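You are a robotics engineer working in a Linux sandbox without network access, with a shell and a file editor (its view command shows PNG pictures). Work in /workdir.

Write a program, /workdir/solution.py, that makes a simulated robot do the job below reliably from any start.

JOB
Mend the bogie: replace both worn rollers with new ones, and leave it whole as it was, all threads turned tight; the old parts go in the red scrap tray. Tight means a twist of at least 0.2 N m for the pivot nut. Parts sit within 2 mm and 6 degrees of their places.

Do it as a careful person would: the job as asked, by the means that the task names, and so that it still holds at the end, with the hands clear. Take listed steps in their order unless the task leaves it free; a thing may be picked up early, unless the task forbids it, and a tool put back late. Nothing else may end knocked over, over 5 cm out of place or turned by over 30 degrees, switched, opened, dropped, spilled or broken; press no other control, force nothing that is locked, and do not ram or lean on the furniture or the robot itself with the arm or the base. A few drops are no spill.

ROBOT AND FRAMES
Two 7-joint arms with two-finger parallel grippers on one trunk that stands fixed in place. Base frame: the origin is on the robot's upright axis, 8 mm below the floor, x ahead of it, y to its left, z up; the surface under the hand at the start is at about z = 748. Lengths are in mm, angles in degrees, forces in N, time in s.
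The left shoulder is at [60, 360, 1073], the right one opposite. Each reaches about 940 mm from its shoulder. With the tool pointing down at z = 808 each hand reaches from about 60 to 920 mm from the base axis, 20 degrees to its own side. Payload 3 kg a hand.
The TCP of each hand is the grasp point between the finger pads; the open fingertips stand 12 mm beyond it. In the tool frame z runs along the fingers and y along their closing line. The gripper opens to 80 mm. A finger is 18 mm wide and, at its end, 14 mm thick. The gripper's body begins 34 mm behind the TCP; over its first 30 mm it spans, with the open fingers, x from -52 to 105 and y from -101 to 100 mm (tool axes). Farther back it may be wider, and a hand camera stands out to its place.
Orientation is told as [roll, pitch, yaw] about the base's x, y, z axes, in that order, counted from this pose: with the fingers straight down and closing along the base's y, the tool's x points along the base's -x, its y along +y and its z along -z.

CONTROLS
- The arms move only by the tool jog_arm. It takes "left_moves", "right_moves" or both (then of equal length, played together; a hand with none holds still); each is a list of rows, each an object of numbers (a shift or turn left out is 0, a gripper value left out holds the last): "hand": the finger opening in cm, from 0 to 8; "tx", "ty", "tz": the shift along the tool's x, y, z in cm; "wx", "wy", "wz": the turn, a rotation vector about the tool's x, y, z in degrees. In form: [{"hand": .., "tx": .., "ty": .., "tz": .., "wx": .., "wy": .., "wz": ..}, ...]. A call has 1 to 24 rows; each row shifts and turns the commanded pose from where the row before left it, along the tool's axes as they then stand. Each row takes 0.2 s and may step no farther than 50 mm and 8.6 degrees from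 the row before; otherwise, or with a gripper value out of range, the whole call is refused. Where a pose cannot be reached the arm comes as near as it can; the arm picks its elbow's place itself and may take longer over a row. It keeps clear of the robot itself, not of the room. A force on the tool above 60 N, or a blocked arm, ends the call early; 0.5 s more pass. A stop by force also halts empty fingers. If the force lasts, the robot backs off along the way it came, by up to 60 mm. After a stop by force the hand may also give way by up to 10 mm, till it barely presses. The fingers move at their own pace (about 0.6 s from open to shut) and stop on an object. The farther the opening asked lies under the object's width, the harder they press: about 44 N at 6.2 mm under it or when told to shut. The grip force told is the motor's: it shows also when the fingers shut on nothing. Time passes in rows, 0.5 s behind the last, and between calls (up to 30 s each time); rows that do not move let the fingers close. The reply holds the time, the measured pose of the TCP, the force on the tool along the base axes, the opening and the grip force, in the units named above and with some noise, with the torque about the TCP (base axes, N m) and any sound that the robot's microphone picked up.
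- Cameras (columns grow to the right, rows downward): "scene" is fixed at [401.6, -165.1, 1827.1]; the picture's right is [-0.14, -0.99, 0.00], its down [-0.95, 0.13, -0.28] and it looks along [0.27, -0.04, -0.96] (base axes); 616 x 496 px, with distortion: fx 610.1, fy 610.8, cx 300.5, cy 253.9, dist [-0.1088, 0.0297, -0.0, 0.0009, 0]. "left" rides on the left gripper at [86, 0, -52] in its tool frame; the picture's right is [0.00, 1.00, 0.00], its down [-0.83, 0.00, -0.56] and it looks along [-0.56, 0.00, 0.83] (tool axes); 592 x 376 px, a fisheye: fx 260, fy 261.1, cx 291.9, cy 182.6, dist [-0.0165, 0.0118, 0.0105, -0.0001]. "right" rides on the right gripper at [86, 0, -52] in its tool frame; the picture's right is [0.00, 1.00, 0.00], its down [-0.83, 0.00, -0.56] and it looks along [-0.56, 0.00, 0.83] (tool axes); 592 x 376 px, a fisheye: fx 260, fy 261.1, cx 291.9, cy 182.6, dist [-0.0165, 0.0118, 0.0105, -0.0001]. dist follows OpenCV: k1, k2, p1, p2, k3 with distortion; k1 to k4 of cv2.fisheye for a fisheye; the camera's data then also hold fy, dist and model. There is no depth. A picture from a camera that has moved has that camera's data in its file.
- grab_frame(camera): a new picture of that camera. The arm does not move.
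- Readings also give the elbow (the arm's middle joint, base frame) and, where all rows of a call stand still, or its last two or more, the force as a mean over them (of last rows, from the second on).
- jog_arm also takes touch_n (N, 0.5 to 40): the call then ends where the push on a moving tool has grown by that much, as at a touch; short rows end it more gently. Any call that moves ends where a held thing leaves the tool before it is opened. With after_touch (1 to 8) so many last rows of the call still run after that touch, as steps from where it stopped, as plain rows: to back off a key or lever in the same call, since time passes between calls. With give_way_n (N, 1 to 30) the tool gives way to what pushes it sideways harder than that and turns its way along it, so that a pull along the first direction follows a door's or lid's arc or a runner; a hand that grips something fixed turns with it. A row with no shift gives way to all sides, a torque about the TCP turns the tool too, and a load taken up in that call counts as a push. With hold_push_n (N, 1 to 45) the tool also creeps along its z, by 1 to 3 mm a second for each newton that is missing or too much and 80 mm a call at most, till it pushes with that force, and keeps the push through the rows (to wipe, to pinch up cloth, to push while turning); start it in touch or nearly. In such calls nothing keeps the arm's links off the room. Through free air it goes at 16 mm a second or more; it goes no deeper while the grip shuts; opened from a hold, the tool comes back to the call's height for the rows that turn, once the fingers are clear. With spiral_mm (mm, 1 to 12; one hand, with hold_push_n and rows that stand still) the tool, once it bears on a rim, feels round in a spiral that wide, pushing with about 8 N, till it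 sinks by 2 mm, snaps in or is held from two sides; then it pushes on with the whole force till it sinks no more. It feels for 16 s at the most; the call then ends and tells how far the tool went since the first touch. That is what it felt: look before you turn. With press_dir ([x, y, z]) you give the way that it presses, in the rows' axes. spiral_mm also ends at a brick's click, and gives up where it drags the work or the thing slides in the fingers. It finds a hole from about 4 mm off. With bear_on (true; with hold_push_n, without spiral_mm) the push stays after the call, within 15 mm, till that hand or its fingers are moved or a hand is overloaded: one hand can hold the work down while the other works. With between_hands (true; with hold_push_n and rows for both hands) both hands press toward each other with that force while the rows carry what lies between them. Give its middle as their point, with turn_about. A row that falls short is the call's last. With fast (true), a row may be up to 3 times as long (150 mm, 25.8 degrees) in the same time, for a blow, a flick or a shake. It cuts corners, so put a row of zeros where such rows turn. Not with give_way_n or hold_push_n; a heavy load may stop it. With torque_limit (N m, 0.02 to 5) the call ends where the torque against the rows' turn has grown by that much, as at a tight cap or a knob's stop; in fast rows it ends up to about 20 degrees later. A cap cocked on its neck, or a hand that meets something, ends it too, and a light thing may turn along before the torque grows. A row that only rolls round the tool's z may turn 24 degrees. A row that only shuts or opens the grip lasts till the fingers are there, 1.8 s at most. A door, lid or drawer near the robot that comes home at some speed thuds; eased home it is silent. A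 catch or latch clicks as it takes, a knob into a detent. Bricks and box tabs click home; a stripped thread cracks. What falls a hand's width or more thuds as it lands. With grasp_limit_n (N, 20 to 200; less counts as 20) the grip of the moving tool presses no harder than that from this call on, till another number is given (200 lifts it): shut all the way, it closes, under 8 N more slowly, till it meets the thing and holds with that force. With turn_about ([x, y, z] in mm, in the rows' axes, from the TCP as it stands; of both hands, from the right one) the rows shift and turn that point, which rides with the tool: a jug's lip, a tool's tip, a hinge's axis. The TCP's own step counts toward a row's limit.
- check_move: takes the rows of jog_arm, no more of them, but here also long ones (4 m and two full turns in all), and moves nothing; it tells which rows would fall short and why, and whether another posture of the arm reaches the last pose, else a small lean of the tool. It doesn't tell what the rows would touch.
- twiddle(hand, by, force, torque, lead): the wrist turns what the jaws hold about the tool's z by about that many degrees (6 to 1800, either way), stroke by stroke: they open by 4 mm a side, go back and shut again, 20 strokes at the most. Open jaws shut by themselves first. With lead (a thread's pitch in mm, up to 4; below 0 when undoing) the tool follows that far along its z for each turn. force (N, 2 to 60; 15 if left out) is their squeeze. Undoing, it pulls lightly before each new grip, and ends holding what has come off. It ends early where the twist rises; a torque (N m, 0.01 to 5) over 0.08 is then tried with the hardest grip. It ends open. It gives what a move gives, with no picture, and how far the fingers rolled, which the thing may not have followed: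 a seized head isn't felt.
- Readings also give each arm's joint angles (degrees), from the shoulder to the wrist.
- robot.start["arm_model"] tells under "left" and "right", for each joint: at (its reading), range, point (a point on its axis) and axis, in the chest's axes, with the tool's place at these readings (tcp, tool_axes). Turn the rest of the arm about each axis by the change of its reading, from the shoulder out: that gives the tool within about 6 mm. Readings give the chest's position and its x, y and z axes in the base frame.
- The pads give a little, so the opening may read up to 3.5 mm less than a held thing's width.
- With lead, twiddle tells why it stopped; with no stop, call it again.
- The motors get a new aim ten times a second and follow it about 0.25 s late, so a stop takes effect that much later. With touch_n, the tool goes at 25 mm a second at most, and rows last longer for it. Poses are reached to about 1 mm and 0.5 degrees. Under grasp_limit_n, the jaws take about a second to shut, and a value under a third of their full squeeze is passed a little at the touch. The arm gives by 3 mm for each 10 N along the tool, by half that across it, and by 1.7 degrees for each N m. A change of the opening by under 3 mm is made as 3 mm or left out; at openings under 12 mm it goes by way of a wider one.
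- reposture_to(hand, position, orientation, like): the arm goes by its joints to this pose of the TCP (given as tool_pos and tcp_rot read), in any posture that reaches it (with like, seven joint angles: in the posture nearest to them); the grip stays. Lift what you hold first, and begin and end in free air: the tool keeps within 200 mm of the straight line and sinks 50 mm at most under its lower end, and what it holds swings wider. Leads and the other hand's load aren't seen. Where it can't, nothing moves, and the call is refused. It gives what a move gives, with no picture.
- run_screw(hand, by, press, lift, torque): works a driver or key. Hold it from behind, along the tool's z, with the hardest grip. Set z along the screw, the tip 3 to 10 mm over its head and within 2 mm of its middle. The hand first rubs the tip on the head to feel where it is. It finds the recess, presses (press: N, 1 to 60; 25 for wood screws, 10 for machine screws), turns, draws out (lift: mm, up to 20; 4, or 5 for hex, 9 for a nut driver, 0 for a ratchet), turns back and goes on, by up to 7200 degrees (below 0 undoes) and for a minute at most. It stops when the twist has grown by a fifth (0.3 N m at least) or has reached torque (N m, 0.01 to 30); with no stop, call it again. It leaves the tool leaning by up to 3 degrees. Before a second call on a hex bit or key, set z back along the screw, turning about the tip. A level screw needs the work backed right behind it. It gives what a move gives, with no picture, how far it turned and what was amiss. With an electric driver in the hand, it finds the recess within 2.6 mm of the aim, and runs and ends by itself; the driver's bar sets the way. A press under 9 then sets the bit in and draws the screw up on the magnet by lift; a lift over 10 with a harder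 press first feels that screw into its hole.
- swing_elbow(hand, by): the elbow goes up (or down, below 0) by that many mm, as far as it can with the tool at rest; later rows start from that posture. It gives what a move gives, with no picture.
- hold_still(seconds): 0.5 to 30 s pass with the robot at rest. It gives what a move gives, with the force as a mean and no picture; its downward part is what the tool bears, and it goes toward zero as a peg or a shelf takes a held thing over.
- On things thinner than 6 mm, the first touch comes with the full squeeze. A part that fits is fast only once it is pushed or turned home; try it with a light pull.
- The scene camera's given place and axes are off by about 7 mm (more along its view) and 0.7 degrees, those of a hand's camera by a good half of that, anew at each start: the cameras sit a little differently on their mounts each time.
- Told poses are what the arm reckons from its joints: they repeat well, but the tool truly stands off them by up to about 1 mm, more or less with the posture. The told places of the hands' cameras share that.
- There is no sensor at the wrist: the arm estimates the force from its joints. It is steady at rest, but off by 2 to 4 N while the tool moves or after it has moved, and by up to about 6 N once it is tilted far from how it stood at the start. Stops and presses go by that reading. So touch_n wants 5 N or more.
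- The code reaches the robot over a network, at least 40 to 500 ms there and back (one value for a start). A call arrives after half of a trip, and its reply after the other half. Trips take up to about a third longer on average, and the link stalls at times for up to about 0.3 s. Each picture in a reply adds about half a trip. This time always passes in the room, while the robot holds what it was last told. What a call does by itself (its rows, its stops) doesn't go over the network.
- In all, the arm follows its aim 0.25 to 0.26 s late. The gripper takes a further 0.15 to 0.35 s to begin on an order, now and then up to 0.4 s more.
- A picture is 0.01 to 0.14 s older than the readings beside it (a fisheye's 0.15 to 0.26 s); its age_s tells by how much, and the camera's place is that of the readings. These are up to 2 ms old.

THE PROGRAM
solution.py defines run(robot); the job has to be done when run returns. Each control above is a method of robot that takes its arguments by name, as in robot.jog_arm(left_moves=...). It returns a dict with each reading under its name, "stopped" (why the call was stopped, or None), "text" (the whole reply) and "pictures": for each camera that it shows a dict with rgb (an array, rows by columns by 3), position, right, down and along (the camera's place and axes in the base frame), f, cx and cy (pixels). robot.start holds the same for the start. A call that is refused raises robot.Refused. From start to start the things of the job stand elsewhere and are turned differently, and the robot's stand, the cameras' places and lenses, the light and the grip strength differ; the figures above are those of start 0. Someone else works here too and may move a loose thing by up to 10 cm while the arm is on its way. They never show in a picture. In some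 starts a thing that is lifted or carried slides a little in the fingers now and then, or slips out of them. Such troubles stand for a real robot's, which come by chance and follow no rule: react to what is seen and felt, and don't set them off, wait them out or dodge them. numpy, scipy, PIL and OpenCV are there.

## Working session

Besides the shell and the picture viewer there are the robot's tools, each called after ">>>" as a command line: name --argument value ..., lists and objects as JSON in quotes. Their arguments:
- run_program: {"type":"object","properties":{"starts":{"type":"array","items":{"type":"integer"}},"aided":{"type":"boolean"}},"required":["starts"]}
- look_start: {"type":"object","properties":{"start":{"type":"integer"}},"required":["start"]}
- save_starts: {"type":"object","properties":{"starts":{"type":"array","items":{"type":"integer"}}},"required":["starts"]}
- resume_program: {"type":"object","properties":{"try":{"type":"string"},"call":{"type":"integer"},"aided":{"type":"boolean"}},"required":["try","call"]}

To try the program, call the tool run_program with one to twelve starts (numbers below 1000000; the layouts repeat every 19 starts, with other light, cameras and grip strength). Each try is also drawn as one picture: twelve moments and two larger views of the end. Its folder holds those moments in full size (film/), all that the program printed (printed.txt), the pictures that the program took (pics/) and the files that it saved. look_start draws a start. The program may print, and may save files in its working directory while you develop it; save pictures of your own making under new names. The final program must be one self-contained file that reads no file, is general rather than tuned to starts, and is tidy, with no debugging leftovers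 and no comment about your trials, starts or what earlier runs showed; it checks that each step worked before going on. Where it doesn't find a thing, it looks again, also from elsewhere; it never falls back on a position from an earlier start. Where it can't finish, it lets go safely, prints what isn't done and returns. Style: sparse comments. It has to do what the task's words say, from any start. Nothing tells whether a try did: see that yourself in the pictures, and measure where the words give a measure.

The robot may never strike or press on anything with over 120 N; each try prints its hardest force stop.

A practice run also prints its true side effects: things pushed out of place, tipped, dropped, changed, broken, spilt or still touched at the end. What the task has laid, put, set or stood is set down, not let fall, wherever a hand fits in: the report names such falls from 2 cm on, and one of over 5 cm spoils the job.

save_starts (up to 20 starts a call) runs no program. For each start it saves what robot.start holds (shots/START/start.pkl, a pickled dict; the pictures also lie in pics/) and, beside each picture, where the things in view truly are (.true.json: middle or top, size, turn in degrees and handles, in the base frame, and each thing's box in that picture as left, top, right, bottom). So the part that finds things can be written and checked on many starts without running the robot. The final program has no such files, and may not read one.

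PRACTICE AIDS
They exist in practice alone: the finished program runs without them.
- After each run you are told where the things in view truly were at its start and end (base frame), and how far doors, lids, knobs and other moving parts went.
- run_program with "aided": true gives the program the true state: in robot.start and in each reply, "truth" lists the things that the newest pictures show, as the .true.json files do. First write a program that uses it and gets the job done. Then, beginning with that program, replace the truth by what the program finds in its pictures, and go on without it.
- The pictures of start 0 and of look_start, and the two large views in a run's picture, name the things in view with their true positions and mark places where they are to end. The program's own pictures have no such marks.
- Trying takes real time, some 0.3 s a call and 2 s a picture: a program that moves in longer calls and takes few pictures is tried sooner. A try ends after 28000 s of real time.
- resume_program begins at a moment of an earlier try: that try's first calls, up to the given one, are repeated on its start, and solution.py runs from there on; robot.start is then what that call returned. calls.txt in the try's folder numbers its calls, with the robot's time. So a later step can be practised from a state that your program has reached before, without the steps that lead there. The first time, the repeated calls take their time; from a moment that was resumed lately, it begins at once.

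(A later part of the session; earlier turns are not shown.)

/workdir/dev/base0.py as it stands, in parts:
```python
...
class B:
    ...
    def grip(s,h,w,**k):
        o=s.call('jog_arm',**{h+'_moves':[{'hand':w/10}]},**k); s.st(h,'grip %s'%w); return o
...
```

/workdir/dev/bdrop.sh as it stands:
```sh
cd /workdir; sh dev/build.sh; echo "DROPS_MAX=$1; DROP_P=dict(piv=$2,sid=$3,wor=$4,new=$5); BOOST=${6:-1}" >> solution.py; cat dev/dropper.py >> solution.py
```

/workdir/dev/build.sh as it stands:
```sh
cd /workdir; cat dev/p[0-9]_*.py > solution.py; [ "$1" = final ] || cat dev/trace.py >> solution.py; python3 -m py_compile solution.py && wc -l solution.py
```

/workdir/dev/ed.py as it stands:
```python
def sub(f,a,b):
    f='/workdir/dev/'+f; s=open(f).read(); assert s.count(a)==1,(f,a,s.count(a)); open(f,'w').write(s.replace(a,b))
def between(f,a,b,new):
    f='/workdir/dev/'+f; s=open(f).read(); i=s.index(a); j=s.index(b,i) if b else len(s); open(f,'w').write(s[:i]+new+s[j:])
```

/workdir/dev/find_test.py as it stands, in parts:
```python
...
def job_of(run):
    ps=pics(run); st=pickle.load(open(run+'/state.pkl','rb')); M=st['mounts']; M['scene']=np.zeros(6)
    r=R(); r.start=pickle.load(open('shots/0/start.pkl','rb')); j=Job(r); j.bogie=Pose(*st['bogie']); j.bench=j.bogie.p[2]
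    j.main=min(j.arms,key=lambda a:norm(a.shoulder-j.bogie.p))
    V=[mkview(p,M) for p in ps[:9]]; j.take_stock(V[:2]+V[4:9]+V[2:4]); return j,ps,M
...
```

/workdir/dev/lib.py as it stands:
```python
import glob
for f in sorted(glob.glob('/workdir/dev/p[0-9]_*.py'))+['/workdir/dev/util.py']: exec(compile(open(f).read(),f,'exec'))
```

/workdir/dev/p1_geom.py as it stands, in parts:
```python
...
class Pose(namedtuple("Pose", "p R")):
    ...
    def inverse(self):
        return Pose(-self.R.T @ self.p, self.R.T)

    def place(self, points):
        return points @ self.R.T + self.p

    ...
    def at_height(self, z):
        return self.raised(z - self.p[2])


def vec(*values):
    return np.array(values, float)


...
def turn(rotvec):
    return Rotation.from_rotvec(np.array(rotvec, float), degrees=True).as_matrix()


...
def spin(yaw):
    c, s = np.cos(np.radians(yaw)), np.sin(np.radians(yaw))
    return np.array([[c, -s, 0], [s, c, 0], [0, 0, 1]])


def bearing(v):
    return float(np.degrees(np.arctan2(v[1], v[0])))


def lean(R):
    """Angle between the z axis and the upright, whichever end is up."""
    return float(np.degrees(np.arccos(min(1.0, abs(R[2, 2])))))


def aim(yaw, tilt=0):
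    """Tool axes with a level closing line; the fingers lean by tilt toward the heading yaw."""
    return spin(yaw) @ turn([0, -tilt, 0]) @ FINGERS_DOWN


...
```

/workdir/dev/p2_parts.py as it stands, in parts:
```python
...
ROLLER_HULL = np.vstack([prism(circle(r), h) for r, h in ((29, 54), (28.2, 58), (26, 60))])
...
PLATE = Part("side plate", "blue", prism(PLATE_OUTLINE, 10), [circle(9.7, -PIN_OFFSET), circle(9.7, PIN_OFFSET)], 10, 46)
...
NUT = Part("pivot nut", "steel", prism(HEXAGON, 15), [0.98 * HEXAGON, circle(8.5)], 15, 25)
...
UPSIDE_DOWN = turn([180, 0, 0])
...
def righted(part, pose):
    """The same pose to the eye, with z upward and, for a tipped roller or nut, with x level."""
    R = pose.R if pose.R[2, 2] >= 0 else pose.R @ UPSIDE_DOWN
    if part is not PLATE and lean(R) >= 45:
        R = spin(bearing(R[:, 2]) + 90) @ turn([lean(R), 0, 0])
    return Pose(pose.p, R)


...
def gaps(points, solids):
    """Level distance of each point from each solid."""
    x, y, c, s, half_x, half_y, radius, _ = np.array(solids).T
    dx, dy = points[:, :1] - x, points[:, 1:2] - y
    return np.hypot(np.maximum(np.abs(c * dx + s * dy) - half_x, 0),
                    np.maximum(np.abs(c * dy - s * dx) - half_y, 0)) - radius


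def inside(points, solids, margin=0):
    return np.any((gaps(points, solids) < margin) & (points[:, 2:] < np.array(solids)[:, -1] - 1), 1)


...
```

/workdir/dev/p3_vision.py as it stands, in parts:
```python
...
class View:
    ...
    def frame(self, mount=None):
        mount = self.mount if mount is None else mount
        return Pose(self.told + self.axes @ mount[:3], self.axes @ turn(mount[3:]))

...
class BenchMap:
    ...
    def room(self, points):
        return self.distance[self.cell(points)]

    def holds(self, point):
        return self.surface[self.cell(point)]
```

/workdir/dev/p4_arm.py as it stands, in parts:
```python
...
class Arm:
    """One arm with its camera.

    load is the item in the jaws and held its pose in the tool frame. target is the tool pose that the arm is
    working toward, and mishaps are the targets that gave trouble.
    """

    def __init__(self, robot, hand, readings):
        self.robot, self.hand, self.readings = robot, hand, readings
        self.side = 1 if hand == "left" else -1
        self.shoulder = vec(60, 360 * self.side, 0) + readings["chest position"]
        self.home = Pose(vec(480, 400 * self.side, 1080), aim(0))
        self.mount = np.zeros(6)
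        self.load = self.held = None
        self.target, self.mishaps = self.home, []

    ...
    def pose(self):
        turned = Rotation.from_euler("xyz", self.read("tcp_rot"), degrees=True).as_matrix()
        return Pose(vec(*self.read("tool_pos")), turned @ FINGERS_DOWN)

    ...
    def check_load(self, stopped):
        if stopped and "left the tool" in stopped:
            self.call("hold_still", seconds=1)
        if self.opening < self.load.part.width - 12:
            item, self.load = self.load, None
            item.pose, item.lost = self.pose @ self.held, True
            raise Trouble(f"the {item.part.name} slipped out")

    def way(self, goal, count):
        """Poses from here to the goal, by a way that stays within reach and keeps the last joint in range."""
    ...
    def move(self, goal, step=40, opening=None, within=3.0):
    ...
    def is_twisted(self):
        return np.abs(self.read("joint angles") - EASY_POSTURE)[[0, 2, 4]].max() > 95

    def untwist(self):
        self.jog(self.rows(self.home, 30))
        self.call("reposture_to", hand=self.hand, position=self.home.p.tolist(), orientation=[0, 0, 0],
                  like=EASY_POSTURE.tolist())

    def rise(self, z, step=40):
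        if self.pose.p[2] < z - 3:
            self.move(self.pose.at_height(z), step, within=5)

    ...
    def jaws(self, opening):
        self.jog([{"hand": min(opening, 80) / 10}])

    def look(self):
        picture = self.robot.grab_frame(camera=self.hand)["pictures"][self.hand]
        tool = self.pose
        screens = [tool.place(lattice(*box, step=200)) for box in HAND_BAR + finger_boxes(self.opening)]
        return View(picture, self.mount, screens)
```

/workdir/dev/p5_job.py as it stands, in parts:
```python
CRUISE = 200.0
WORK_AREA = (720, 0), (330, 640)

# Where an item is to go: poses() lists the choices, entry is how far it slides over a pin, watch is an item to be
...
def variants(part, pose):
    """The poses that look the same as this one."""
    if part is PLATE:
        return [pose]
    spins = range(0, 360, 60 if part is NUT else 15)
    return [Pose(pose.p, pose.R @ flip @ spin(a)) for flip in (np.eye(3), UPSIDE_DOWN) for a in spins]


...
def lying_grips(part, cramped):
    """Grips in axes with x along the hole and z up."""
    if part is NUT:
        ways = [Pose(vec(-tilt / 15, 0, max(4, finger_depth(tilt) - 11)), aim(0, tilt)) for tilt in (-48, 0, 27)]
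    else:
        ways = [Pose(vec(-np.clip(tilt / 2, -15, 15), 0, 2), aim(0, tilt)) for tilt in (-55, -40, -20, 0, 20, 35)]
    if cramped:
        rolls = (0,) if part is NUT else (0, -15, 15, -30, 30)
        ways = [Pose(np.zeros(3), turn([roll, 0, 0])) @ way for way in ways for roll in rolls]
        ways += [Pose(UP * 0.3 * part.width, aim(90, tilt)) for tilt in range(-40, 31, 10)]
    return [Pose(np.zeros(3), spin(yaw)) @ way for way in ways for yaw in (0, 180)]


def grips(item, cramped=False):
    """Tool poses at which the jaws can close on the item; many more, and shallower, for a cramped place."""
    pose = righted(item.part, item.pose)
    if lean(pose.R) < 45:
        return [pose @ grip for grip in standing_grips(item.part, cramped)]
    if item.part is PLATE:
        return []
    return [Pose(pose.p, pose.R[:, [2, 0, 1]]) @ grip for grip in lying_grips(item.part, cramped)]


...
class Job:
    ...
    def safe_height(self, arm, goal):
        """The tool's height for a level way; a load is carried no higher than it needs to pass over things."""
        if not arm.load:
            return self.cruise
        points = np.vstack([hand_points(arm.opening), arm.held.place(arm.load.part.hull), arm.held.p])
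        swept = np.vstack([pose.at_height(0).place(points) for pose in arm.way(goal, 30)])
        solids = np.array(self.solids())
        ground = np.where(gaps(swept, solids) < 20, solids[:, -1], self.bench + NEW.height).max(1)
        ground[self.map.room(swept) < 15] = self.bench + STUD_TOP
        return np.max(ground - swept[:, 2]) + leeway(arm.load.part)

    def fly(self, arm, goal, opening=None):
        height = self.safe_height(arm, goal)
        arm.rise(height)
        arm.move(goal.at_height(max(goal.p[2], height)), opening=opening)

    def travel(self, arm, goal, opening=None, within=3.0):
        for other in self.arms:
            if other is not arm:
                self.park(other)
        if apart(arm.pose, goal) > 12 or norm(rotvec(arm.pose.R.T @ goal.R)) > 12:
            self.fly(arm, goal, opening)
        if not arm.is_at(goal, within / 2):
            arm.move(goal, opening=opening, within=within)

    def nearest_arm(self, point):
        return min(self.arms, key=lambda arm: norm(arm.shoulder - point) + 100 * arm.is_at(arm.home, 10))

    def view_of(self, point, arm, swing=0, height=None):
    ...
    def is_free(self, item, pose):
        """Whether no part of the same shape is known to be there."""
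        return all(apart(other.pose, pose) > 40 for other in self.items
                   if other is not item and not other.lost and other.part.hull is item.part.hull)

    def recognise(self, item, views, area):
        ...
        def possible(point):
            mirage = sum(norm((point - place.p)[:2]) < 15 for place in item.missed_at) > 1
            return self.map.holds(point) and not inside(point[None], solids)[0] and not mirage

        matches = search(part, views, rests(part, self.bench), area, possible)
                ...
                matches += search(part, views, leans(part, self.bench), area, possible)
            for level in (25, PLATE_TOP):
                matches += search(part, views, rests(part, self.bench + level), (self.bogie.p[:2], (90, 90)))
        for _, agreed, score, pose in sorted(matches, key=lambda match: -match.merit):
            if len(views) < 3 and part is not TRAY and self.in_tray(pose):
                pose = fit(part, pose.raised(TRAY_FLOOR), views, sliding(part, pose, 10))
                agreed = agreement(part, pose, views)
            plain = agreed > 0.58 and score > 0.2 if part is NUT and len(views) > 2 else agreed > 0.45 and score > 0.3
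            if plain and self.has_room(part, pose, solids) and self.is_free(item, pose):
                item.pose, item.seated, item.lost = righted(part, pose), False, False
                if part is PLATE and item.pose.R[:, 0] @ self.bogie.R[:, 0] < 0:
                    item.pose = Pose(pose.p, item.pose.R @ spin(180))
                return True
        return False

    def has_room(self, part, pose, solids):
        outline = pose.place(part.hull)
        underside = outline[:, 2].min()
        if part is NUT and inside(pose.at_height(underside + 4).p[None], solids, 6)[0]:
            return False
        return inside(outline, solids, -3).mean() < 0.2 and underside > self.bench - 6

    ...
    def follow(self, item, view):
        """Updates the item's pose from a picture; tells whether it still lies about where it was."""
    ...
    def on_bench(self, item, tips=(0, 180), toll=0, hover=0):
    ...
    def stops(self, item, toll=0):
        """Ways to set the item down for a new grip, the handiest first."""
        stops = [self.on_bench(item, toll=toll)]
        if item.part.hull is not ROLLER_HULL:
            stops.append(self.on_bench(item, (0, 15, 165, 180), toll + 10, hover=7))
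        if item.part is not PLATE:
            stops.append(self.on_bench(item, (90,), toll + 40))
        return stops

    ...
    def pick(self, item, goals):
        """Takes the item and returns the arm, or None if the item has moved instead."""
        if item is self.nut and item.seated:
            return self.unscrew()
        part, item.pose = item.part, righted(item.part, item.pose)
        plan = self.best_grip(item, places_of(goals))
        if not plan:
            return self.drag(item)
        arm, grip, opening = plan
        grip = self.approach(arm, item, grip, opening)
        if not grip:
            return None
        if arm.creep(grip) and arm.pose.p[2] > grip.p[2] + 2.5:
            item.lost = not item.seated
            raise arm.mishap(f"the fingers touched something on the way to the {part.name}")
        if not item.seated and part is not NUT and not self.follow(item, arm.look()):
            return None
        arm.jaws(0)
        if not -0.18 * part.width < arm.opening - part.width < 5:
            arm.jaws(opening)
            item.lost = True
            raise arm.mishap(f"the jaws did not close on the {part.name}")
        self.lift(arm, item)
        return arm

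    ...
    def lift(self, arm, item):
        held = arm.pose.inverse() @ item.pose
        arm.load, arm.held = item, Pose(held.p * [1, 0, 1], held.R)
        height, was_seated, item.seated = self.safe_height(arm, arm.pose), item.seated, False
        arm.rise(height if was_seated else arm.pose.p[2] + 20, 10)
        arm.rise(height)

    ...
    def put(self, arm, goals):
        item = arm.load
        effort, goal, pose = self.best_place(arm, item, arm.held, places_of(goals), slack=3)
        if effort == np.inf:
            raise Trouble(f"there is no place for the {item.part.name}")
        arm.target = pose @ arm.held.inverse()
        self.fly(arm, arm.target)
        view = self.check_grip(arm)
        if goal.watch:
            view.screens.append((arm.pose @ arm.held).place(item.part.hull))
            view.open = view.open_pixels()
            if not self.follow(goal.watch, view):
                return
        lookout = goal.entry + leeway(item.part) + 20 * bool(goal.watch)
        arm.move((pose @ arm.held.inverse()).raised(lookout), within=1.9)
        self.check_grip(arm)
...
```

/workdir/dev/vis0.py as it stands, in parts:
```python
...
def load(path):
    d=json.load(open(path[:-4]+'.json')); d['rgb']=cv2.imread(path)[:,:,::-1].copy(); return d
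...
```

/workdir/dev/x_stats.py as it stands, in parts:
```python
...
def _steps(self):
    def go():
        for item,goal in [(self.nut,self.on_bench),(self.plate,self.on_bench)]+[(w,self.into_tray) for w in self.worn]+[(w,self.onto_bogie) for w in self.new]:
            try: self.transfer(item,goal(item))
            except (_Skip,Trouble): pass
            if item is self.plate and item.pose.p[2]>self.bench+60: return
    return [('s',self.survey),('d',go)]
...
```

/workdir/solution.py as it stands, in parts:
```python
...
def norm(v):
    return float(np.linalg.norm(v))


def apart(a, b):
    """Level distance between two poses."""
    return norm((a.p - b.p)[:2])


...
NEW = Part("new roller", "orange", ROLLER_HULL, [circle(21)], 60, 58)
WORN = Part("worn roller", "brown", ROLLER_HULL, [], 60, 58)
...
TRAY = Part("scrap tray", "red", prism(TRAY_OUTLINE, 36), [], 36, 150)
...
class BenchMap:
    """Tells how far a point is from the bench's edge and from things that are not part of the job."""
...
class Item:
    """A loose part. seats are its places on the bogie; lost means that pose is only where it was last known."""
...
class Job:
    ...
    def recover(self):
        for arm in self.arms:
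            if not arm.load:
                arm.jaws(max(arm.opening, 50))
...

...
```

View /workdir/v/a.png

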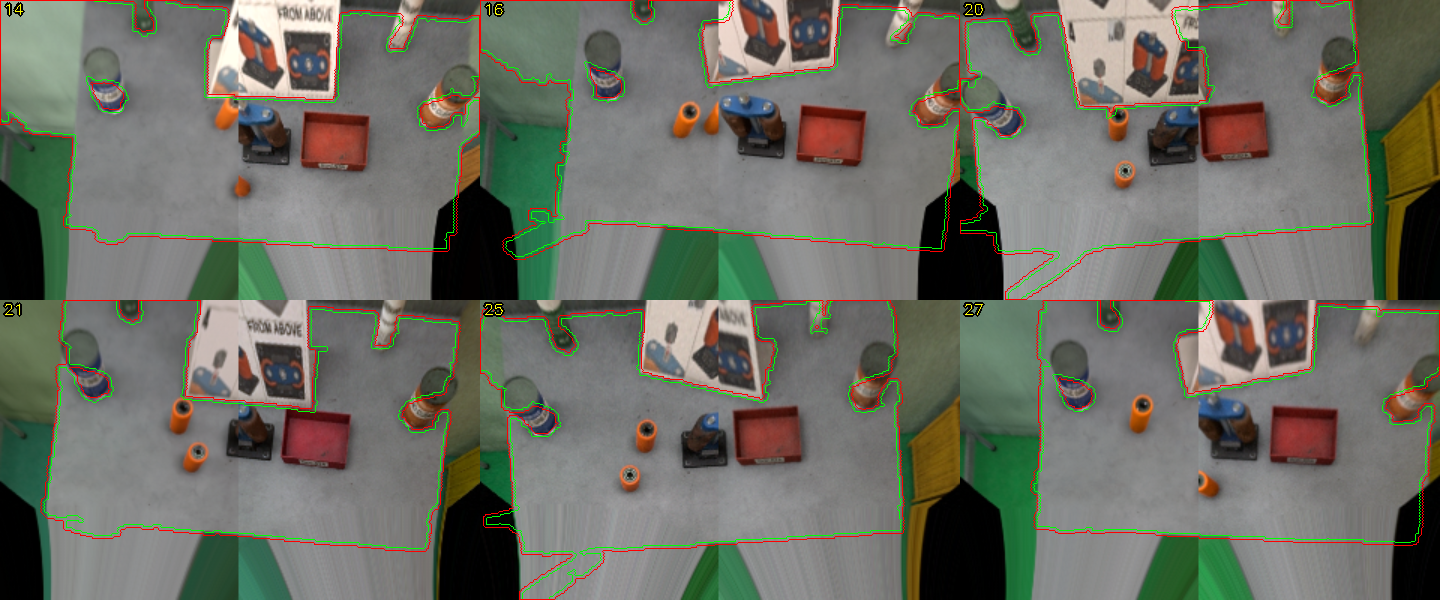

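```bash
cd /workdir; cat > /tmp/e.py <<'EOF'
import sys; sys.path.insert(0,'/workdir/dev')
from ed import *
sub('p5_job.py','''            return self.map.holds(point) and not inside(point[None], solids)[0] and not mirage
''','''            return self.may_hold(item, point) and not inside(point[None], solids)[0] and not mirage
''')
sub('p5_job.py','''            if plain and self.has_room(part, pose, solids) and self.is_free(item, pose):''',
'''            if plain and self.may_hold(item, pose.p) and self.has_room(part, pose, solids) and self.is_free(item, pose):''')
sub('p5_job.py','''    def has_room(self''','''    def may_hold(self, item, point):
        """Whether the item can be there: one that has been found before can only have moved to bare bench."""
        return self.map.room(point) > -12 if item in self.items else self.map.holds(point)

    def has_room(self''')
sub('p5_job.py','''gaps(swept, solids) < 20''','''gaps(swept, solids) < 8''')
sub('p5_job.py','''        arm.rise(height)
        arm.move(goal.at_height(max(goal.p[2], height)), opening=opening)
''','''        arm.rise(height)
        if not arm.load and arm.is_twisted():
            arm.untwist()
        arm.move(goal.at_height(max(goal.p[2], height)), opening=opening)

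    def carry(self, arm, goal):
        """Flies the load to above the goal; a roller goes round the front of the bogie rather than over its stud."""
        ends = self.bogie.inverse().place(np.array([(tool @ arm.held).p for tool in (arm.pose, goal)]))
        if arm.load.part.hull is ROLLER_HULL and ends[0, 0] * ends[1, 0] < 0 and ends[:, 1].min() < DETOUR:
            for (x, y, _), tool in zip(ends, arm.way(goal, 3)[1:]):
                if y < DETOUR:
                    corner = self.bogie.place(vec(np.clip(x, -130, 130), DETOUR, 0))
                    self.fly(arm, Pose(corner - tool.R @ arm.held.p, tool.R))
        self.fly(arm, goal)
''')
sub('p5_job.py','''        self.fly(arm, arm.target)
''','''        self.carry(arm, arm.target)
''')
sub('p5_job.py','CRUISE = 200.0\n','CRUISE = 200.0\nDETOUR = 100.0\n')
sub('p5_job.py','''    if part is NUT:
        ways = [Pose(vec(-tilt''','''    if part is PLATE:
        return [Pose(vec(0, y, 22), aim(yaw, tilt)) for y in (0, -25, 25) for yaw in (90, 270) for tilt in (0, -20, 20)]
    if part is NUT:
        ways = [Pose(vec(-tilt''')
sub('p5_job.py','''for tilt in range(-40, 31, 10)]''','''for tilt in range(-55, 36, 10)]''')
sub('p5_job.py','''    if item.part is PLATE:
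        return []
''','')
sub('p5_job.py','''        if item.part is not PLATE:
            stops.append(self.on_bench(item, (90,), toll + 40))
        return stops''','''        if item.part is PLATE:
            return stops + [self.on_bench(item, (60, 120), toll + 40, hover=1)]
        return stops + [self.on_bench(item, (90,), toll + 40)]''')
sub('p2_parts.py','''    """The same pose to the eye, with z upward and, for a tipped roller or nut, with x level."""
    R = pose.R if pose.R[2, 2] >= 0 else pose.R @ UPSIDE_DOWN
    if part is not PLATE and lean(R) >= 45:
        R = spin(bearing(R[:, 2]) + 90) @ turn([lean(R), 0, 0])
    return Pose(pose.p, R)''','''    """The same pose to the eye, with z upward and, for a tipped part, with y upward as well."""
    R = pose.R if pose.R[2, 2] >= 0 else pose.R @ UPSIDE_DOWN
    if lean(R) < 45:
        return Pose(pose.p, R)
    if part is PLATE:
        return Pose(pose.p, R if R[2, 1] >= 0 else R @ spin(180))
    return Pose(pose.p, spin(bearing(R[:, 2]) + 90) @ turn([lean(R), 0, 0]))''')
sub('p5_job.py','''        if not item.seated and part is not NUT and not self.follow(item, arm.look()):
            return None
        arm.jaws(0)
        if not -0.18 * part.width < arm.opening - part.width < 5:''','''        in_sight = part is not NUT and not item.seated and lean(item.pose.R) < 5
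        if in_sight and not self.follow(item, arm.look()):
            return None
        arm.jaws(0)
        width = part.height if abs(grip.R[:, 1] @ item.pose.R[:, 2]) > 0.7 else part.width
        if not 0.85 * width - 2 < arm.opening < width + 5:''')
sub('p4_arm.py','''        if self.opening < self.load.part.width - 12:''','''        if self.opening < max(self.span - 12, 3):''')
sub('p4_arm.py','''        self.load = self.held = None
''','''        self.load = self.held = self.span = None
''')
sub('p4_arm.py','''    load is the item in the jaws and held its pose in the tool frame. target is the tool pose that the arm is
    working toward, and mishaps are the targets that gave trouble.''','''    load is the item in the jaws, held its pose in the tool frame and span its width between the fingers.
    target is the tool pose that the arm is working toward, and mishaps are the targets that gave trouble.''')
sub('p5_job.py','''        arm.load, arm.held = item, Pose(held.p * [1, 0, 1], held.R)''','''        arm.load, arm.held, arm.span = item, Pose(held.p * [1, 0, 1], held.R), arm.opening''')
EOF
python3 /tmp/e.py; sh dev/bdrop.sh 3 0.012 0.016 0.004 0.006 8; grep -n "drag side" runs/021_start0/trace.txt | head -2; grep -B3 -m1 "drag side" runs/021_start0/trace.txt | cut -c1-100
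```

```text
1508 solution.py
112:>> drag side plate
137:>> drag side plate
-- recognise side plate True seated=False [659.1 -150.3 770.6] y16.8 l87.2 ag0.91 co0.82 ERR [-0.9 1
>> pick side plate
-- best_grip None
>> drag side plate
```

```bash
cd /workdir; cat > dev/mkresume.py <<'EOF'
# usage: mkresume.py RUN CALL FIRST_STEP LAST_STEP  (appends to solution.py)
import sys; sys.path.insert(0,'dev')
from find_test import *
import zlib,base64
run='runs/'+sys.argv[1]; j,ps,M=job_of(run); L=pickle.load(open(run+'/log.pkl','rb'))[:int(sys.argv[2])]
for n,k,o in L:
    if n!='grab_frame': continue
    for name in {i.part.name for i in j.items}:
        T=[t for t in o['truth'] if t['name']==name and 'centre' in t]; I=[i for i in j.items if i.part.name==name]
        while T:
            t,i=min(product(T,I),key=lambda x:norm(x[1].pose.p-x[0]['centre'])); T.remove(t); I.remove(i)
            i.pose=Pose(vec(*t['centre']),spin(t['yaw'])); s=[s for s in i.seats if apart(s,i.pose)<4 and abs(s.p[2]-i.pose.p[2])<(14 if i.part is NUT else 3)]
            i.seated=bool(s); i.lost=not s and (3<t['tilt']<177 or i.pose.p[2]>j.bench+40)
            if s: i.pose=s[0]
st=dict(bogie=tuple(j.bogie),M=M,map=j.map.__dict__,items=[(i.part.name,tuple(i.pose),[tuple(s) for s in i.seats],i.seated,i.lost) for i in j.items])
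open('solution.py','a').write('''
import zlib,base64
def _survey(j):
    st=_pk.loads(zlib.decompress(base64.b64decode(%r)))
    j.bogie=Pose(*st['bogie']); j.bench=j.bogie.p[2]; j.map=BenchMap.__new__(BenchMap); j.map.__dict__=st['map']
    j.main=min(j.arms,key=lambda a:norm(a.shoulder-j.bogie.p))
    for a in j.arms: a.mount[:]=st['M'][a.hand]
    for nm,p,seats,seated,lost in st['items']:
        i=Item({q.name:q for q in (PLATE,NUT,NEW,WORN,TRAY)}[nm],Pose(*p),[Pose(*s) for s in seats],seated); i.lost=lost; j.items.append(i)
    j.plate,j.nut=j.items[:2]; j.worn=j.items[2:4]; j.tray=j.items[4]; j.new=j.items[5:]
    j.recover()
Job.survey=_survey; _steps=Job.steps; Job.steps=lambda j:_steps(j)[:1]+_steps(j)[%s:%s+1]
_run3=run
def run(robot):
    robot.start.update(robot.hold_still(seconds=0.5)); robot.start.setdefault('chest position',[0,0,1073]); _run3(robot)
'''%(base64.b64encode(zlib.compress(pickle.dumps(st))),sys.argv[3],sys.argv[4]))
EOF
sed -n 104,108p runs/021_start0/trace.txt | cut -c1-80; sh dev/build.sh; N=$(grep -B8 -m1 "drag side" runs/021_start0/trace.txt | grep pic | tail -1 | cut -d' ' -f1); echo $N; python3 dev/mkresume.py 021_start0 $N 1 1
```

```text
81   jog_arm t308 r [669.0 -161.8 958.2] [0.0 -9.9 17.9] w79.8 F[-1 1 -1] q[7 19
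82   pic#16 right 
83   jog_arm t312 r [685.0 -116.6 958.2] [0.0 -9.8 -61.8] w79.8 F[1 -0 0] q[27 2
84   pic#17 right 
-- sits_at side plate False [740.1 -228.2 852.0] y84.4 l0.0 ag0.01 co0.02 ERR [8
1508 solution.py
>>Traceback (most recent call last):
  File "/workdir/dev/mkresume.py", line 5, in <module>
    run='runs/'+sys.argv[1]; j,ps,M=job_of(run); L=pickle.load(open(run+'/log.pkl','rb'))[:int(sys.argv[2])]
                                                                                           ~~~^^^^^^^^^^^^^
ValueError: invalid literal for int() with base 10: '>>'
```

```bash
cd /workdir; sh dev/build.sh; python3 dev/mkresume.py 021_start0 84 1 1
```

```text
1508 solution.py
```

>>> resume_program --try "021_start0" --call 84 --aided true

```text
start 0: the program ran to its end; ended at 455 s after 75 calls; force stops 0; side effects: none; picture: runs/022_start0/film.png
truly, at the start (base frame, mm): side plate middle [740.0, -228.0, 852.0], turned -97.0 degrees; new roller middle [660.0, -120.0, 778.0], turned -164.0 degrees; new roller middle [831.0, -90.0, 778.0], turned -111.0 degrees; pivot nut middle [740.0, -228.0, 865.0], turned -97.0 degrees; worn roller middle [745.0, -181.0, 816.0], turned -97.0 degrees; worn roller middle [734.0, -276.0, 816.0], turned -97.0 degrees; red scrap tray top [728.0, -449.0, 752.0], turned -97.0 degrees; red steel tray middle [728.0, -449.0, 766.0], turned -97.0 degrees
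truly, at the end (base frame, mm): side plate middle [563.0, -193.0, 753.0], turned -142.0 degrees; new roller middle [658.0, -116.0, 778.0], turned -164.0 degrees; new roller middle [831.0, -90.0, 778.0], turned -111.0 degrees; pivot nut middle [579.0, -288.0, 756.0], turned -150.0 degrees; worn roller middle [746.0, -181.0, 816.0], turned -97.0 degrees; worn roller middle [734.0, -276.0, 816.0], turned -97.0 degrees; red scrap tray top [728.0, -449.0, 752.0], turned -97.0 degrees; red steel tray middle [728.0, -449.0, 766.0], turned -97.0 degrees
The bogie is mended.
```

```bash
cd /workdir; cat > dev/tr.sh <<'EOF'
# usage: tr.sh run from to
grep -v "pic#[0-9]* [a-z]* $" /workdir/runs/$1/trace.txt | sed -E 's/ q\[[^]]*\]//; s/ +jog_arm//; s/ dy0.0//; s/seated=False //' | sed -n "$2,$3p" | cut -c1-${4:-170}
EOF
sh dev/tr.sh 022_start0 10 60
```

```text
6 t325 r [625.0 -164.1 958.9] [0.2 -10.2 19.3] w79.8 F[1 2 0]  
8 t329 r [641.8 -119.6 957.8] [-0.1 -9.9 -60.9] w79.8 F[-0 -1 0]  
-- sits_at side plate False [739.1 -228.2 851.4] y81.3 l0.0 ag0.00 co-0.02 ERR [79.1 -76.2 80.4] dy64.3 tilt90
-- recognise side plate True [659.8 -151.2 770.8] y16.8 l89.4 ag0.92 co0.79 ERR [-0.2 0.8 -0.2] dy-0.2 tilt90
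>> pick side plate
-- best_grip None
>> drag side plate
-- best_drag right [636.0 -158.3 809.1] yaw 30 tilt 0 by [-106 -28 0]
10 t336 r [636.0 -158.1 947.9] [-0.1 0.2 29.8] w79.8 F[-1 1 1]  
-- follow side plate True [659.9 -150.5 770.8] y-163.0 l89.4 ag0.94 co0.98 ERR [-0.1 1.5 -0.2] dy-0.0 tilt90
12 t338 r [636.7 -158.3 864.1] [0.1 -0.2 30.3] w79.8 F[2 -0 2]  
-- follow side plate True [660.0 -151.2 770.8] y-162.9 l89.4 ag0.56 co0.93 ERR [0.0 0.8 -0.2] dy0.1 tilt90
14 t340 r [636.0 -158.4 851.6] [-0.3 0.2 30.3] w0.0 F[0 -1 2]  
15 t341 r [636.0 -158.4 851.6] [-0.3 0.2 30.3] w0.0 F[1 -1 2]  
16 t344 r [636.2 -158.5 805.7] [0.1 -0.1 30.3] w0.0 F[1 1 3] {'touch_n': 6} STOP r 14: touch
17 t348 r [530.8 -186.7 781.7] [0.0 -0.1 30.3] w0.0 F[1 1 1] {'hold_push_n': 8} 
18 t350 r [530.4 -186.7 811.0] [0.1 -0.1 30.3] w0.0 F[0 1 -2]  
>> find side plate
19 t352 r [530.3 -186.1 948.3] [0.1 -0.1 30.3] w0.0 F[-0 1 1]  
20 t355 r [666.6 -187.6 957.4] [0.0 -10.0 99.1] w80.2 F[-0 -0 0]  
21   pic#5 right side plate [655 -153 771] y-163 t90
22 t358 r [624.9 -163.4 958.1] [-0.1 -9.6 19.2] w80.2 F[1 2 2]  
24 t362 r [641.8 -118.8 959.0] [0.2 -9.9 -60.9] w80.2 F[-0 -1 1]  
-- sits_at side plate False [739.0 -228.2 851.3] y81.2 l0.0 ag0.00 co-0.02 ERR [84.0 -75.2 80.3] dy64.2 tilt90
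-- recognise side plate True [654.7 -152.6 770.1] y16.6 l89.9 ag0.90 co0.79 ERR [-0.3 0.4 -0.9] dy-0.4 tilt90
>> pick side plate
-- best_grip None
>> drag side plate
-- best_drag right [631.0 -159.7 801.9] yaw 45 tilt 0 by [-101 -27 0]
26 t369 r [631.5 -160.5 948.4] [-0.1 0.0 45.1] w80.2 F[1 2 0]  
-- follow side plate True [655.4 -152.0 770.1] y-162.4 l89.9 ag0.61 co0.83 ERR [0.4 1.0 -0.9] dy0.6 tilt90
28 t371 r [631.6 -159.1 856.5] [-0.1 0.1 46.0] w80.2 F[-0 0 2]  
-- follow side plate True [655.4 -152.3 770.1] y-163.1 l89.9 ag0.74 co0.67 ERR [0.4 0.7 -0.9] dy-0.1 tilt90
30 t373 r [631.3 -160.1 843.3] [0.3 -0.2 45.2] w0.0 F[-0 0 2]  
31 t374 r [631.3 -160.0 843.4] [0.3 -0.2 45.2] w0.0 F[-0 0 2]  
32 t377 r [631.9 -159.7 803.5] [0.0 0.2 45.2] w0.0 F[-1 1 2] {'touch_n': 6} STOP r 12: touch
33 t381 r [531.7 -186.7 803.3] [-0.3 -0.2 45.2] w0.0 F[4 -1 8] {'hold_push_n': 8} 
34 t382 r [529.8 -187.2 829.7] [-0.3 -0.1 45.2] w0.0 F[-0 -1 2]  
>> find side plate
35 t384 r [530.5 -187.4 948.9] [-0.3 -0.2 45.2] w0.0 F[2 0 0]  
36 t387 r [661.3 -188.7 957.3] [0.2 -10.0 99.3] w79.4 F[-0 1 1]  
37   pic#10 right side plate [555 -180 771] y-164 t90
38 t390 r [621.4 -164.4 958.8] [0.3 -10.0 19.1] w79.4 F[1 -1 0]  
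40 t394 r [637.4 -120.1 958.2] [-0.1 -10.1 -60.9] w79.4 F[1 0 1]  
-- sits_at side plate False [739.4 -228.2 852.0] y82.3 l0.0 ag0.00 co-0.02 ERR [184.4 -48.2 81.0] dy66.3 tilt90
-- recognise side plate True [554.8 -178.9 770.5] y15.3 l88.9 ag0.92 co0.82 ERR [-0.2 1.1 -0.5] dy-0.7 tilt90
42 t401 r [564.1 -211.6 958.1] [-0.4 -10.1 94.1] w79.4 F[2 2 -0]  
43 t402 r [561.1 -215.8 957.9] [-0.4 -10.1 99.9] w79.4 F[2 3 0]  
45 t406 r [520.0 -191.7 958.3] [-0.2 -9.8 20.2] w79.4 F[1 0 1]  
47 t410 r [536.0 -146.4 957.6] [-0.1 -10.0 -59.8] w79.4 F[-1 -1 1]  
-- sits_at side plate False [739.5 -228.2 852.2] y82.5 l0.0 ag0.00 co-0.01 ERR [184.5 -48.2 81.2] dy66.5 tilt90
```

```bash
cd /workdir; sh dev/bdrop.sh 4 0.03 0.014 0.008 0.012 3
```

```text
1508 solution.py
```

>>> run_program --starts '[19,22,24,26,28,29,30,13,14,16,17,18]' --aided true

```text
start 19: the program ran to its end; ended at 443 s after 159 calls; force stops 0; side effects: lr nut on the floor; lr worn was dropped, not set down; lr worn was dropped, not set down; picture: runs/023_start19/film.png
truly, at the start (base frame, mm): side plate middle [740.0, -228.0, 852.0], turned -97.0 degrees; new roller middle [660.0, -120.0, 778.0], turned -164.0 degrees; new roller middle [831.0, -90.0, 778.0], turned -111.0 degrees; pivot nut middle [740.0, -228.0, 865.0], turned -97.0 degrees; worn roller middle [745.0, -181.0, 816.0], turned -97.0 degrees; worn roller middle [734.0, -276.0, 816.0], turned -97.0 degrees; red scrap tray top [728.0, -449.0, 752.0], turned -97.0 degrees; red steel tray middle [728.0, -449.0, 766.0], turned -97.0 degrees
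truly, at the end (base frame, mm): side plate middle [620.0, 32.0, 753.0], turned -119.0 degrees; new roller middle [660.0, -120.0, 778.0], turned -164.0 degrees; new roller middle [831.0, -90.0, 778.0], turned -111.0 degrees; pivot nut middle [1341.0, 247.0, 21.0], turned 83.0 degrees; worn roller middle [-93.0, -171.0, 76.0], turned 139.0 degrees; worn roller middle [747.0, -459.0, 782.0], turned -20.0 degrees; red scrap tray top [728.0, -449.0, 752.0], turned -97.0 degrees; red steel tray middle [728.0, -449.0, 766.0], turned -97.0 degrees; wheel leaflet middle [1033.0, -223.0, 881.0], turned -97.0 degrees
ON THE FLOOR

start 22: the program ran to its end; ended at 401 s after 107 calls; force stops 0; side effects: lr nut on the floor; picture: runs/023_start22/film.png
truly, at the start (base frame, mm): side plate middle [778.0, 70.0, 841.0], turned -84.0 degrees; new roller middle [620.0, 100.0, 767.0], turned 15.0 degrees; new roller middle [671.0, 337.0, 767.0], turned 16.0 degrees; pivot nut middle [778.0, 70.0, 854.0], turned -84.0 degrees; worn roller middle [773.0, 118.0, 805.0], turned -84.0 degrees; worn roller middle [782.0, 22.0, 805.0], turned -84.0 degrees; red scrap tray top [814.0, -148.0, 741.0], turned -84.0 degrees
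truly, at the end (base frame, mm): side plate middle [778.0, 70.0, 841.0], turned -84.0 degrees; new roller middle [620.0, 100.0, 767.0], turned 15.0 degrees; new roller middle [671.0, 337.0, 767.0], turned 16.0 degrees; pivot nut middle [-11.0, 398.0, 10.0], turned -52.0 degrees; worn roller middle [773.0, 118.0, 805.0], turned -84.0 degrees; worn roller middle [782.0, 22.0, 805.0], turned -84.0 degrees; red scrap tray top [814.0, -148.0, 741.0], turned -84.0 degrees; red steel tray middle [814.0, -148.0, 755.0], turned -84.0 degrees; wheel leaflet middle [1056.0, 207.0, 870.0], turned -84.0 degrees
t293 TROUBLE drag no hand can get at the pivot nut
t320 TROUBLE drag no hand can get at the pivot nut
t347 TROUBLE drag no hand can get at the pivot nut
t374 TROUBLE drag no hand can get at the pivot nut
ON THE FLOOR

start 24: the program ran to its end; ended at 787 s after 348 calls; force stops 0; side effects: lr new on the floor; picture: runs/023_start24/film.png
truly, at the start (base frame, mm): side plate middle [762.0, -30.0, 843.0], turned -93.0 degrees; new roller middle [846.0, 232.0, 769.0], turned -14.0 degrees; new roller middle [715.0, 267.0, 769.0], turned -160.0 degrees; pivot nut middle [762.0, -30.0, 860.0], turned -172.0 degrees; worn roller middle [764.0, 18.0, 807.0], turned -93.0 degrees; worn roller middle [759.0, -78.0, 807.0], turned -93.0 degrees; red scrap tray top [766.0, -250.0, 743.0], turned -93.0 degrees
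truly, at the end (base frame, mm): 
t561 TROUBLE comb_bench the new roller cannot be found
t617 TROUBLE comb_bench the new roller cannot be found
t666 TROUBLE comb_bench the new roller cannot be found
t726 TROUBLE comb_bench the new roller cannot be found
t782 TROUBLE comb_bench the new roller cannot be found
t785 TROUBLE transfer the new roller could not be brought to its place (the new roller cannot be found; the new roller slipped out)
Stopped because the new roller could not be brought to its place (the new roller cannot be found; the new roller slipped out). Not done: fit the new rollers and the side plate; fit the nut and turn it tight; check the scrap tray.

start 26: the program ran to its end; ended at 1017 s after 371 calls; force stops 0; side effects: none; picture: runs/023_start26/film.png
truly, at the start (base frame, mm): side plate middle [762.0, 68.0, 840.0], turned -87.0 degrees; new roller middle [852.0, 252.0, 766.0], turned 73.0 degrees; new roller middle [781.0, 410.0, 766.0], turned -165.0 degrees; pivot nut middle [762.0, 68.0, 853.0], turned -87.0 degrees; worn roller middle [760.0, 116.0, 804.0], turned -87.0 degrees; worn roller middle [764.0, 20.0, 804.0], turned -87.0 degrees; red scrap tray top [787.0, -151.0, 740.0], turned -87.0 degrees; red steel tray middle [787.0, -151.0, 754.0], turned -87.0 degrees
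truly, at the end (base frame, mm): side plate middle [762.0, 68.0, 840.0], turned -87.0 degrees; new roller middle [760.0, 116.0, 804.0], turned 30.0 degrees; new roller middle [764.0, 20.0, 804.0], turned 139.0 degrees; pivot nut middle [762.0, 68.0, 853.0], turned -109.0 degrees; worn roller middle [748.0, -90.0, 770.0], turned -178.0 degrees; worn roller middle [792.0, -208.0, 770.0], turned -72.0 degrees; red scrap tray top [787.0, -151.0, 740.0], turned -87.0 degrees
t520 TROUBLE follow the new roller is no longer where it was
The bogie is mended.

start 28: the program ran to its end; ended at 536 s after 220 calls; force stops 0; side effects: none; picture: runs/023_start28/film.png
truly, at the start (base frame, mm): side plate middle [776.0, -106.0, 835.0], turned -90.0 degrees; new roller middle [853.0, 126.0, 761.0], turned 106.0 degrees; new roller middle [668.0, -16.0, 761.0], turned -92.0 degrees; pivot nut middle [776.0, -106.0, 851.0], turned -169.0 degrees; worn roller middle [775.0, -58.0, 799.0], turned -90.0 degrees; worn roller middle [776.0, -154.0, 799.0], turned -90.0 degrees; red scrap tray top [791.0, -326.0, 735.0], turned -90.0 degrees
truly, at the end (base frame, mm): side plate middle [616.0, -246.0, 736.0], turned -150.0 degrees; new roller middle [865.0, -32.0, 760.0], turned -167.0 degrees; new roller middle [668.0, -16.0, 761.0], turned -92.0 degrees; pivot nut middle [529.0, -162.0, 738.0], turned 92.0 degrees; worn roller middle [791.0, -275.0, 765.0], turned -120.0 degrees; worn roller middle [767.0, -380.0, 765.0], turned 0.0 degrees; red scrap tray top [791.0, -326.0, 735.0], turned -90.0 degrees
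t449 TROUBLE drag no hand can get at the new roller
t468 TROUBLE drag no hand can get at the new roller
t487 TROUBLE drag no hand can get at the new roller
t506 TROUBLE drag no hand can get at the new roller
t525 TROUBLE drag no hand can get at the new roller
t531 TROUBLE transfer the new roller could not be brought to its place (no hand can get at the new roller; the new roller slipped ou
Stopped because the new roller could not be brought to its place (no hand can get at the new roller; the new roller slipped out). Not done: fit the new rollers and the side plate; fit the nut and turn it tight; check the scrap tray.

start 29: the program ran to its end; ended at 890 s after 375 calls; force stops 0; side effects: none; picture: runs/023_start29/film.png
truly, at the start (base frame, mm): side plate middle [797.0, -102.0, 853.0], turned -96.0 degrees; new roller middle [655.0, -99.0, 779.0], turned 64.0 degrees; new roller middle [738.0, 141.0, 779.0], turned 61.0 degrees; pivot nut middle [797.0, -102.0, 870.0], turned -106.0 degrees; worn roller middle [802.0, -54.0, 817.0], turned -96.0 degrees; worn roller middle [792.0, -149.0, 817.0], turned -96.0 degrees; red scrap tray top [788.0, -322.0, 753.0], turned -96.0 degrees; red steel tray middle [788.0, -322.0, 767.0], turned -96.0 degrees
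truly, at the end (base frame, mm): side plate middle [797.0, -102.0, 853.0], turned -96.0 degrees; new roller middle [802.0, -54.0, 817.0], turned -176.0 degrees; new roller middle [792.0, -149.0, 817.0], turned 69.0 degrees; pivot nut middle [797.0, -102.0, 866.0], turned -106.0 degrees; worn roller middle [796.0, -270.0, 783.0], turned -111.0 degrees; worn roller middle [783.0, -374.0, 783.0], turned -80.0 degrees; red scrap tray top [788.0, -322.0, 753.0], turned -96.0 degrees
The bogie is mended.

start 30: the program did not end by itself; ended at 261 s after 64 calls; force stops 0; side effects: none; picture: runs/023_start30/film.png
truly, at the start (base frame, mm): side plate middle [760.0, -116.0, 839.0], turned -94.0 degrees; new roller middle [651.0, -13.0, 765.0], turned -66.0 degrees; new roller middle [764.0, 181.0, 765.0], turned 65.0 degrees; pivot nut middle [760.0, -116.0, 854.0], turned -16.0 degrees; worn roller middle [764.0, -68.0, 803.0], turned -94.0 degrees; worn roller middle [756.0, -164.0, 803.0], turned -94.0 degrees; red scrap tray top [758.0, -337.0, 739.0], turned -94.0 degrees; red steel tray middle [758.0, -337.0, 753.0], turned -94.0 degrees
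truly, at the end (base frame, mm): side plate middle [760.0, -116.0, 839.0], turned -94.0 degrees; new roller middle [651.0, -13.0, 765.0], turned -66.0 degrees; new roller middle [764.0, 181.0, 765.0], turned 65.0 degrees; pivot nut middle [706.0, -156.0, 752.0], turned -76.0 degrees; worn roller middle [764.0, -68.0, 803.0], turned -94.0 degrees; worn roller middle [756.0, -164.0, 803.0], turned -94.0 degrees; red scrap tray top [758.0, -337.0, 739.0], turned -94.0 degrees; red steel tray middle [758.0, -337.0, 753.0], turned -94.0 degrees

start 13: the program ran to its end; ended at 454 s after 185 calls; force stops 0; side effects: lr new on the floor; picture: runs/023_start13/film.png
truly, at the start (base frame, mm): side plate middle [768.0, -119.0, 839.0], turned -97.0 degrees; new roller middle [866.0, -32.0, 765.0], turned -17.0 degrees; new roller middle [710.0, 183.0, 765.0], turned -158.0 degrees; pivot nut middle [768.0, -119.0, 854.0], turned 64.0 degrees; worn roller middle [773.0, -71.0, 803.0], turned -97.0 degrees; worn roller middle [762.0, -167.0, 803.0], turned -97.0 degrees; red scrap tray top [757.0, -339.0, 739.0], turned -97.0 degrees; red steel tray middle [757.0, -339.0, 753.0], turned -97.0 degrees
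truly, at the end (base frame, mm): side plate middle [625.0, 45.0, 740.0], turned -124.0 degrees; new roller middle [13.0, -485.0, 24.0], turned 153.0 degrees; new roller middle [710.0, 183.0, 765.0], turned -158.0 degrees; pivot nut middle [687.0, -152.0, 742.0], turned -80.0 degrees; worn roller middle [764.0, -288.0, 769.0], turned -128.0 degrees; worn roller middle [753.0, -392.0, 769.0], turned 8.0 degrees; red scrap tray top [757.0, -339.0, 739.0], turned -97.0 degrees; red steel tray middle [757.0, -339.0, 753.0], turned -97.0 degrees
t413 TROUBLE put the new roller did not come to rest where it should
t423 TROUBLE put the new roller did not come to rest where it should
t435 TROUBLE put the new roller did not come to rest where it should
t445 TROUBLE put the new roller did not come to rest where it should
Stopped because the new roller slipped out. Not done: fit the new rollers and the side plate; fit the nut and turn it tight; check the scrap tray.

start 14: the program ran to its end; ended at 225 s after 60 calls; force stops 0; side effects: none; picture: runs/023_start14/film.png
truly, at the start (base frame, mm): side plate middle [757.0, -96.0, 853.0], turned -94.0 degrees; new roller middle [846.0, 51.0, 779.0], turned -41.0 degrees; new roller middle [619.0, -12.0, 779.0], turned 90.0 degrees; pivot nut middle [757.0, -96.0, 869.0], turned 91.0 degrees; worn roller middle [761.0, -48.0, 817.0], turned -94.0 degrees; worn roller middle [754.0, -144.0, 817.0], turned -94.0 degrees; red scrap tray top [757.0, -316.0, 753.0], turned -94.0 degrees
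truly, at the end (base frame, mm): side plate middle [757.0, -96.0, 853.0], turned -94.0 degrees; new roller middle [846.0, 51.0, 779.0], turned -41.0 degrees; new roller middle [619.0, -12.0, 779.0], turned 90.0 degrees; pivot nut middle [134.0, -111.0, 53.0], turned 59.0 degrees; worn roller middle [761.0, -48.0, 817.0], turned -94.0 degrees; worn roller middle [754.0, -144.0, 817.0], turned -94.0 degrees; red scrap tray top [757.0, -316.0, 753.0], turned -94.0 degrees; red steel tray middle [757.0, -316.0, 767.0], turned -94.0 degrees; wheel leaflet middle [1011.0, -108.0, 882.0], turned -92.0 degrees
ON THE FLOOR

start 16: the program ran to its end; ended at 926 s after 338 calls; force stops 0; side effects: none; picture: runs/023_start16/film.png
truly, at the start (base frame, mm): side plate middle [780.0, -147.0, 837.0], turned -95.0 degrees; new roller middle [813.0, 127.0, 763.0], turned -104.0 degrees; new roller middle [824.0, 26.0, 763.0], turned 112.0 degrees; pivot nut middle [780.0, -147.0, 849.0], turned -95.0 degrees; worn roller middle [785.0, -99.0, 801.0], turned -95.0 degrees; worn roller middle [776.0, -195.0, 801.0], turned -95.0 degrees; red scrap tray top [774.0, -367.0, 737.0], turned -95.0 degrees
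truly, at the end (base frame, mm): side plate middle [780.0, -147.0, 837.0], turned -96.0 degrees; new roller middle [785.0, -99.0, 801.0], turned -139.0 degrees; new roller middle [776.0, -195.0, 801.0], turned -9.0 degrees; pivot nut middle [780.0, -147.0, 849.0], turned -116.0 degrees; worn roller middle [779.0, -315.0, 767.0], turned -126.0 degrees; worn roller middle [770.0, -420.0, 767.0], turned -5.0 degrees; red scrap tray top [775.0, -367.0, 737.0], turned -95.0 degrees; red steel tray middle [775.0, -367.0, 751.0], turned -95.0 degrees
t483 TROUBLE follow the new roller is no longer where it was
t637 TROUBLE follow the pivot nut is no longer where it was
The bogie is mended.

start 17: the program ran to its end; ended at 450 s after 169 calls; force stops 0; side effects: lr new on the floor; picture: runs/023_start17/film.png
truly, at the start (base frame, mm): side plate middle [744.0, -16.0, 844.0], turned -91.0 degrees; new roller middle [904.0, 265.0, 770.0], turned -65.0 degrees; new roller middle [724.0, 204.0, 770.0], turned -61.0 degrees; pivot nut middle [744.0, -16.0, 857.0], turned 40.0 degrees; worn roller middle [745.0, 32.0, 808.0], turned -91.0 degrees; worn roller middle [744.0, -64.0, 808.0], turned -91.0 degrees; red scrap tray top [756.0, -236.0, 744.0], turned -91.0 degrees; red steel tray middle [756.0, -236.0, 758.0], turned -91.0 degrees
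truly, at the end (base frame, mm): side plate middle [564.0, 44.0, 745.0], turned -120.0 degrees; new roller middle [745.0, 32.0, 808.0], turned -111.0 degrees; new roller middle [237.0, 250.0, 29.0], turned -4.0 degrees; pivot nut middle [604.0, -57.0, 748.0], turned -28.0 degrees; worn roller middle [757.0, -185.0, 774.0], turned -121.0 degrees; worn roller middle [756.0, -289.0, 774.0], turned 15.0 degrees; red scrap tray top [756.0, -236.0, 744.0], turned -91.0 degrees; red steel tray middle [756.0, -236.0, 758.0], turned -91.0 degrees; wheel leaflet middle [1026.0, -26.0, 873.0], turned -92.0 degrees
ON THE FLOOR

start 18: the program ran to its end; ended at 570 s after 227 calls; force stops 0; side effects: lr new on the floor; picture: runs/023_start18/film.png
truly, at the start (base frame, mm): side plate middle [772.0, -219.0, 844.0], turned -95.0 degrees; new roller middle [770.0, -64.0, 770.0], turned -120.0 degrees; new roller middle [836.0, 40.0, 770.0], turned 162.0 degrees; pivot nut middle [772.0, -219.0, 858.0], turned 138.0 degrees; worn roller middle [776.0, -171.0, 808.0], turned -95.0 degrees; worn roller middle [767.0, -267.0, 808.0], turned -95.0 degrees; red scrap tray top [767.0, -439.0, 744.0], turned -95.0 degrees
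truly, at the end (base frame, mm): side plate middle [612.0, -118.0, 745.0], turned -149.0 degrees; new roller middle [770.0, -64.0, 770.0], turned -120.0 degrees; pivot nut middle [623.0, -254.0, 748.0], turned 149.0 degrees; worn roller middle [773.0, -387.0, 774.0], turned -126.0 degrees; worn roller middle [759.0, -492.0, 774.0], turned 70.0 degrees; red scrap tray top [767.0, -439.0, 744.0], turned -95.0 degrees; wheel leaflet middle [1028.0, -240.0, 873.0], turned -93.0 degrees; red steel tray middle [767.0, -439.0, 758.0], turned -95.0 degrees
t513 TROUBLE put the new roller did not come to rest where it should
ON THE FLOOR
```

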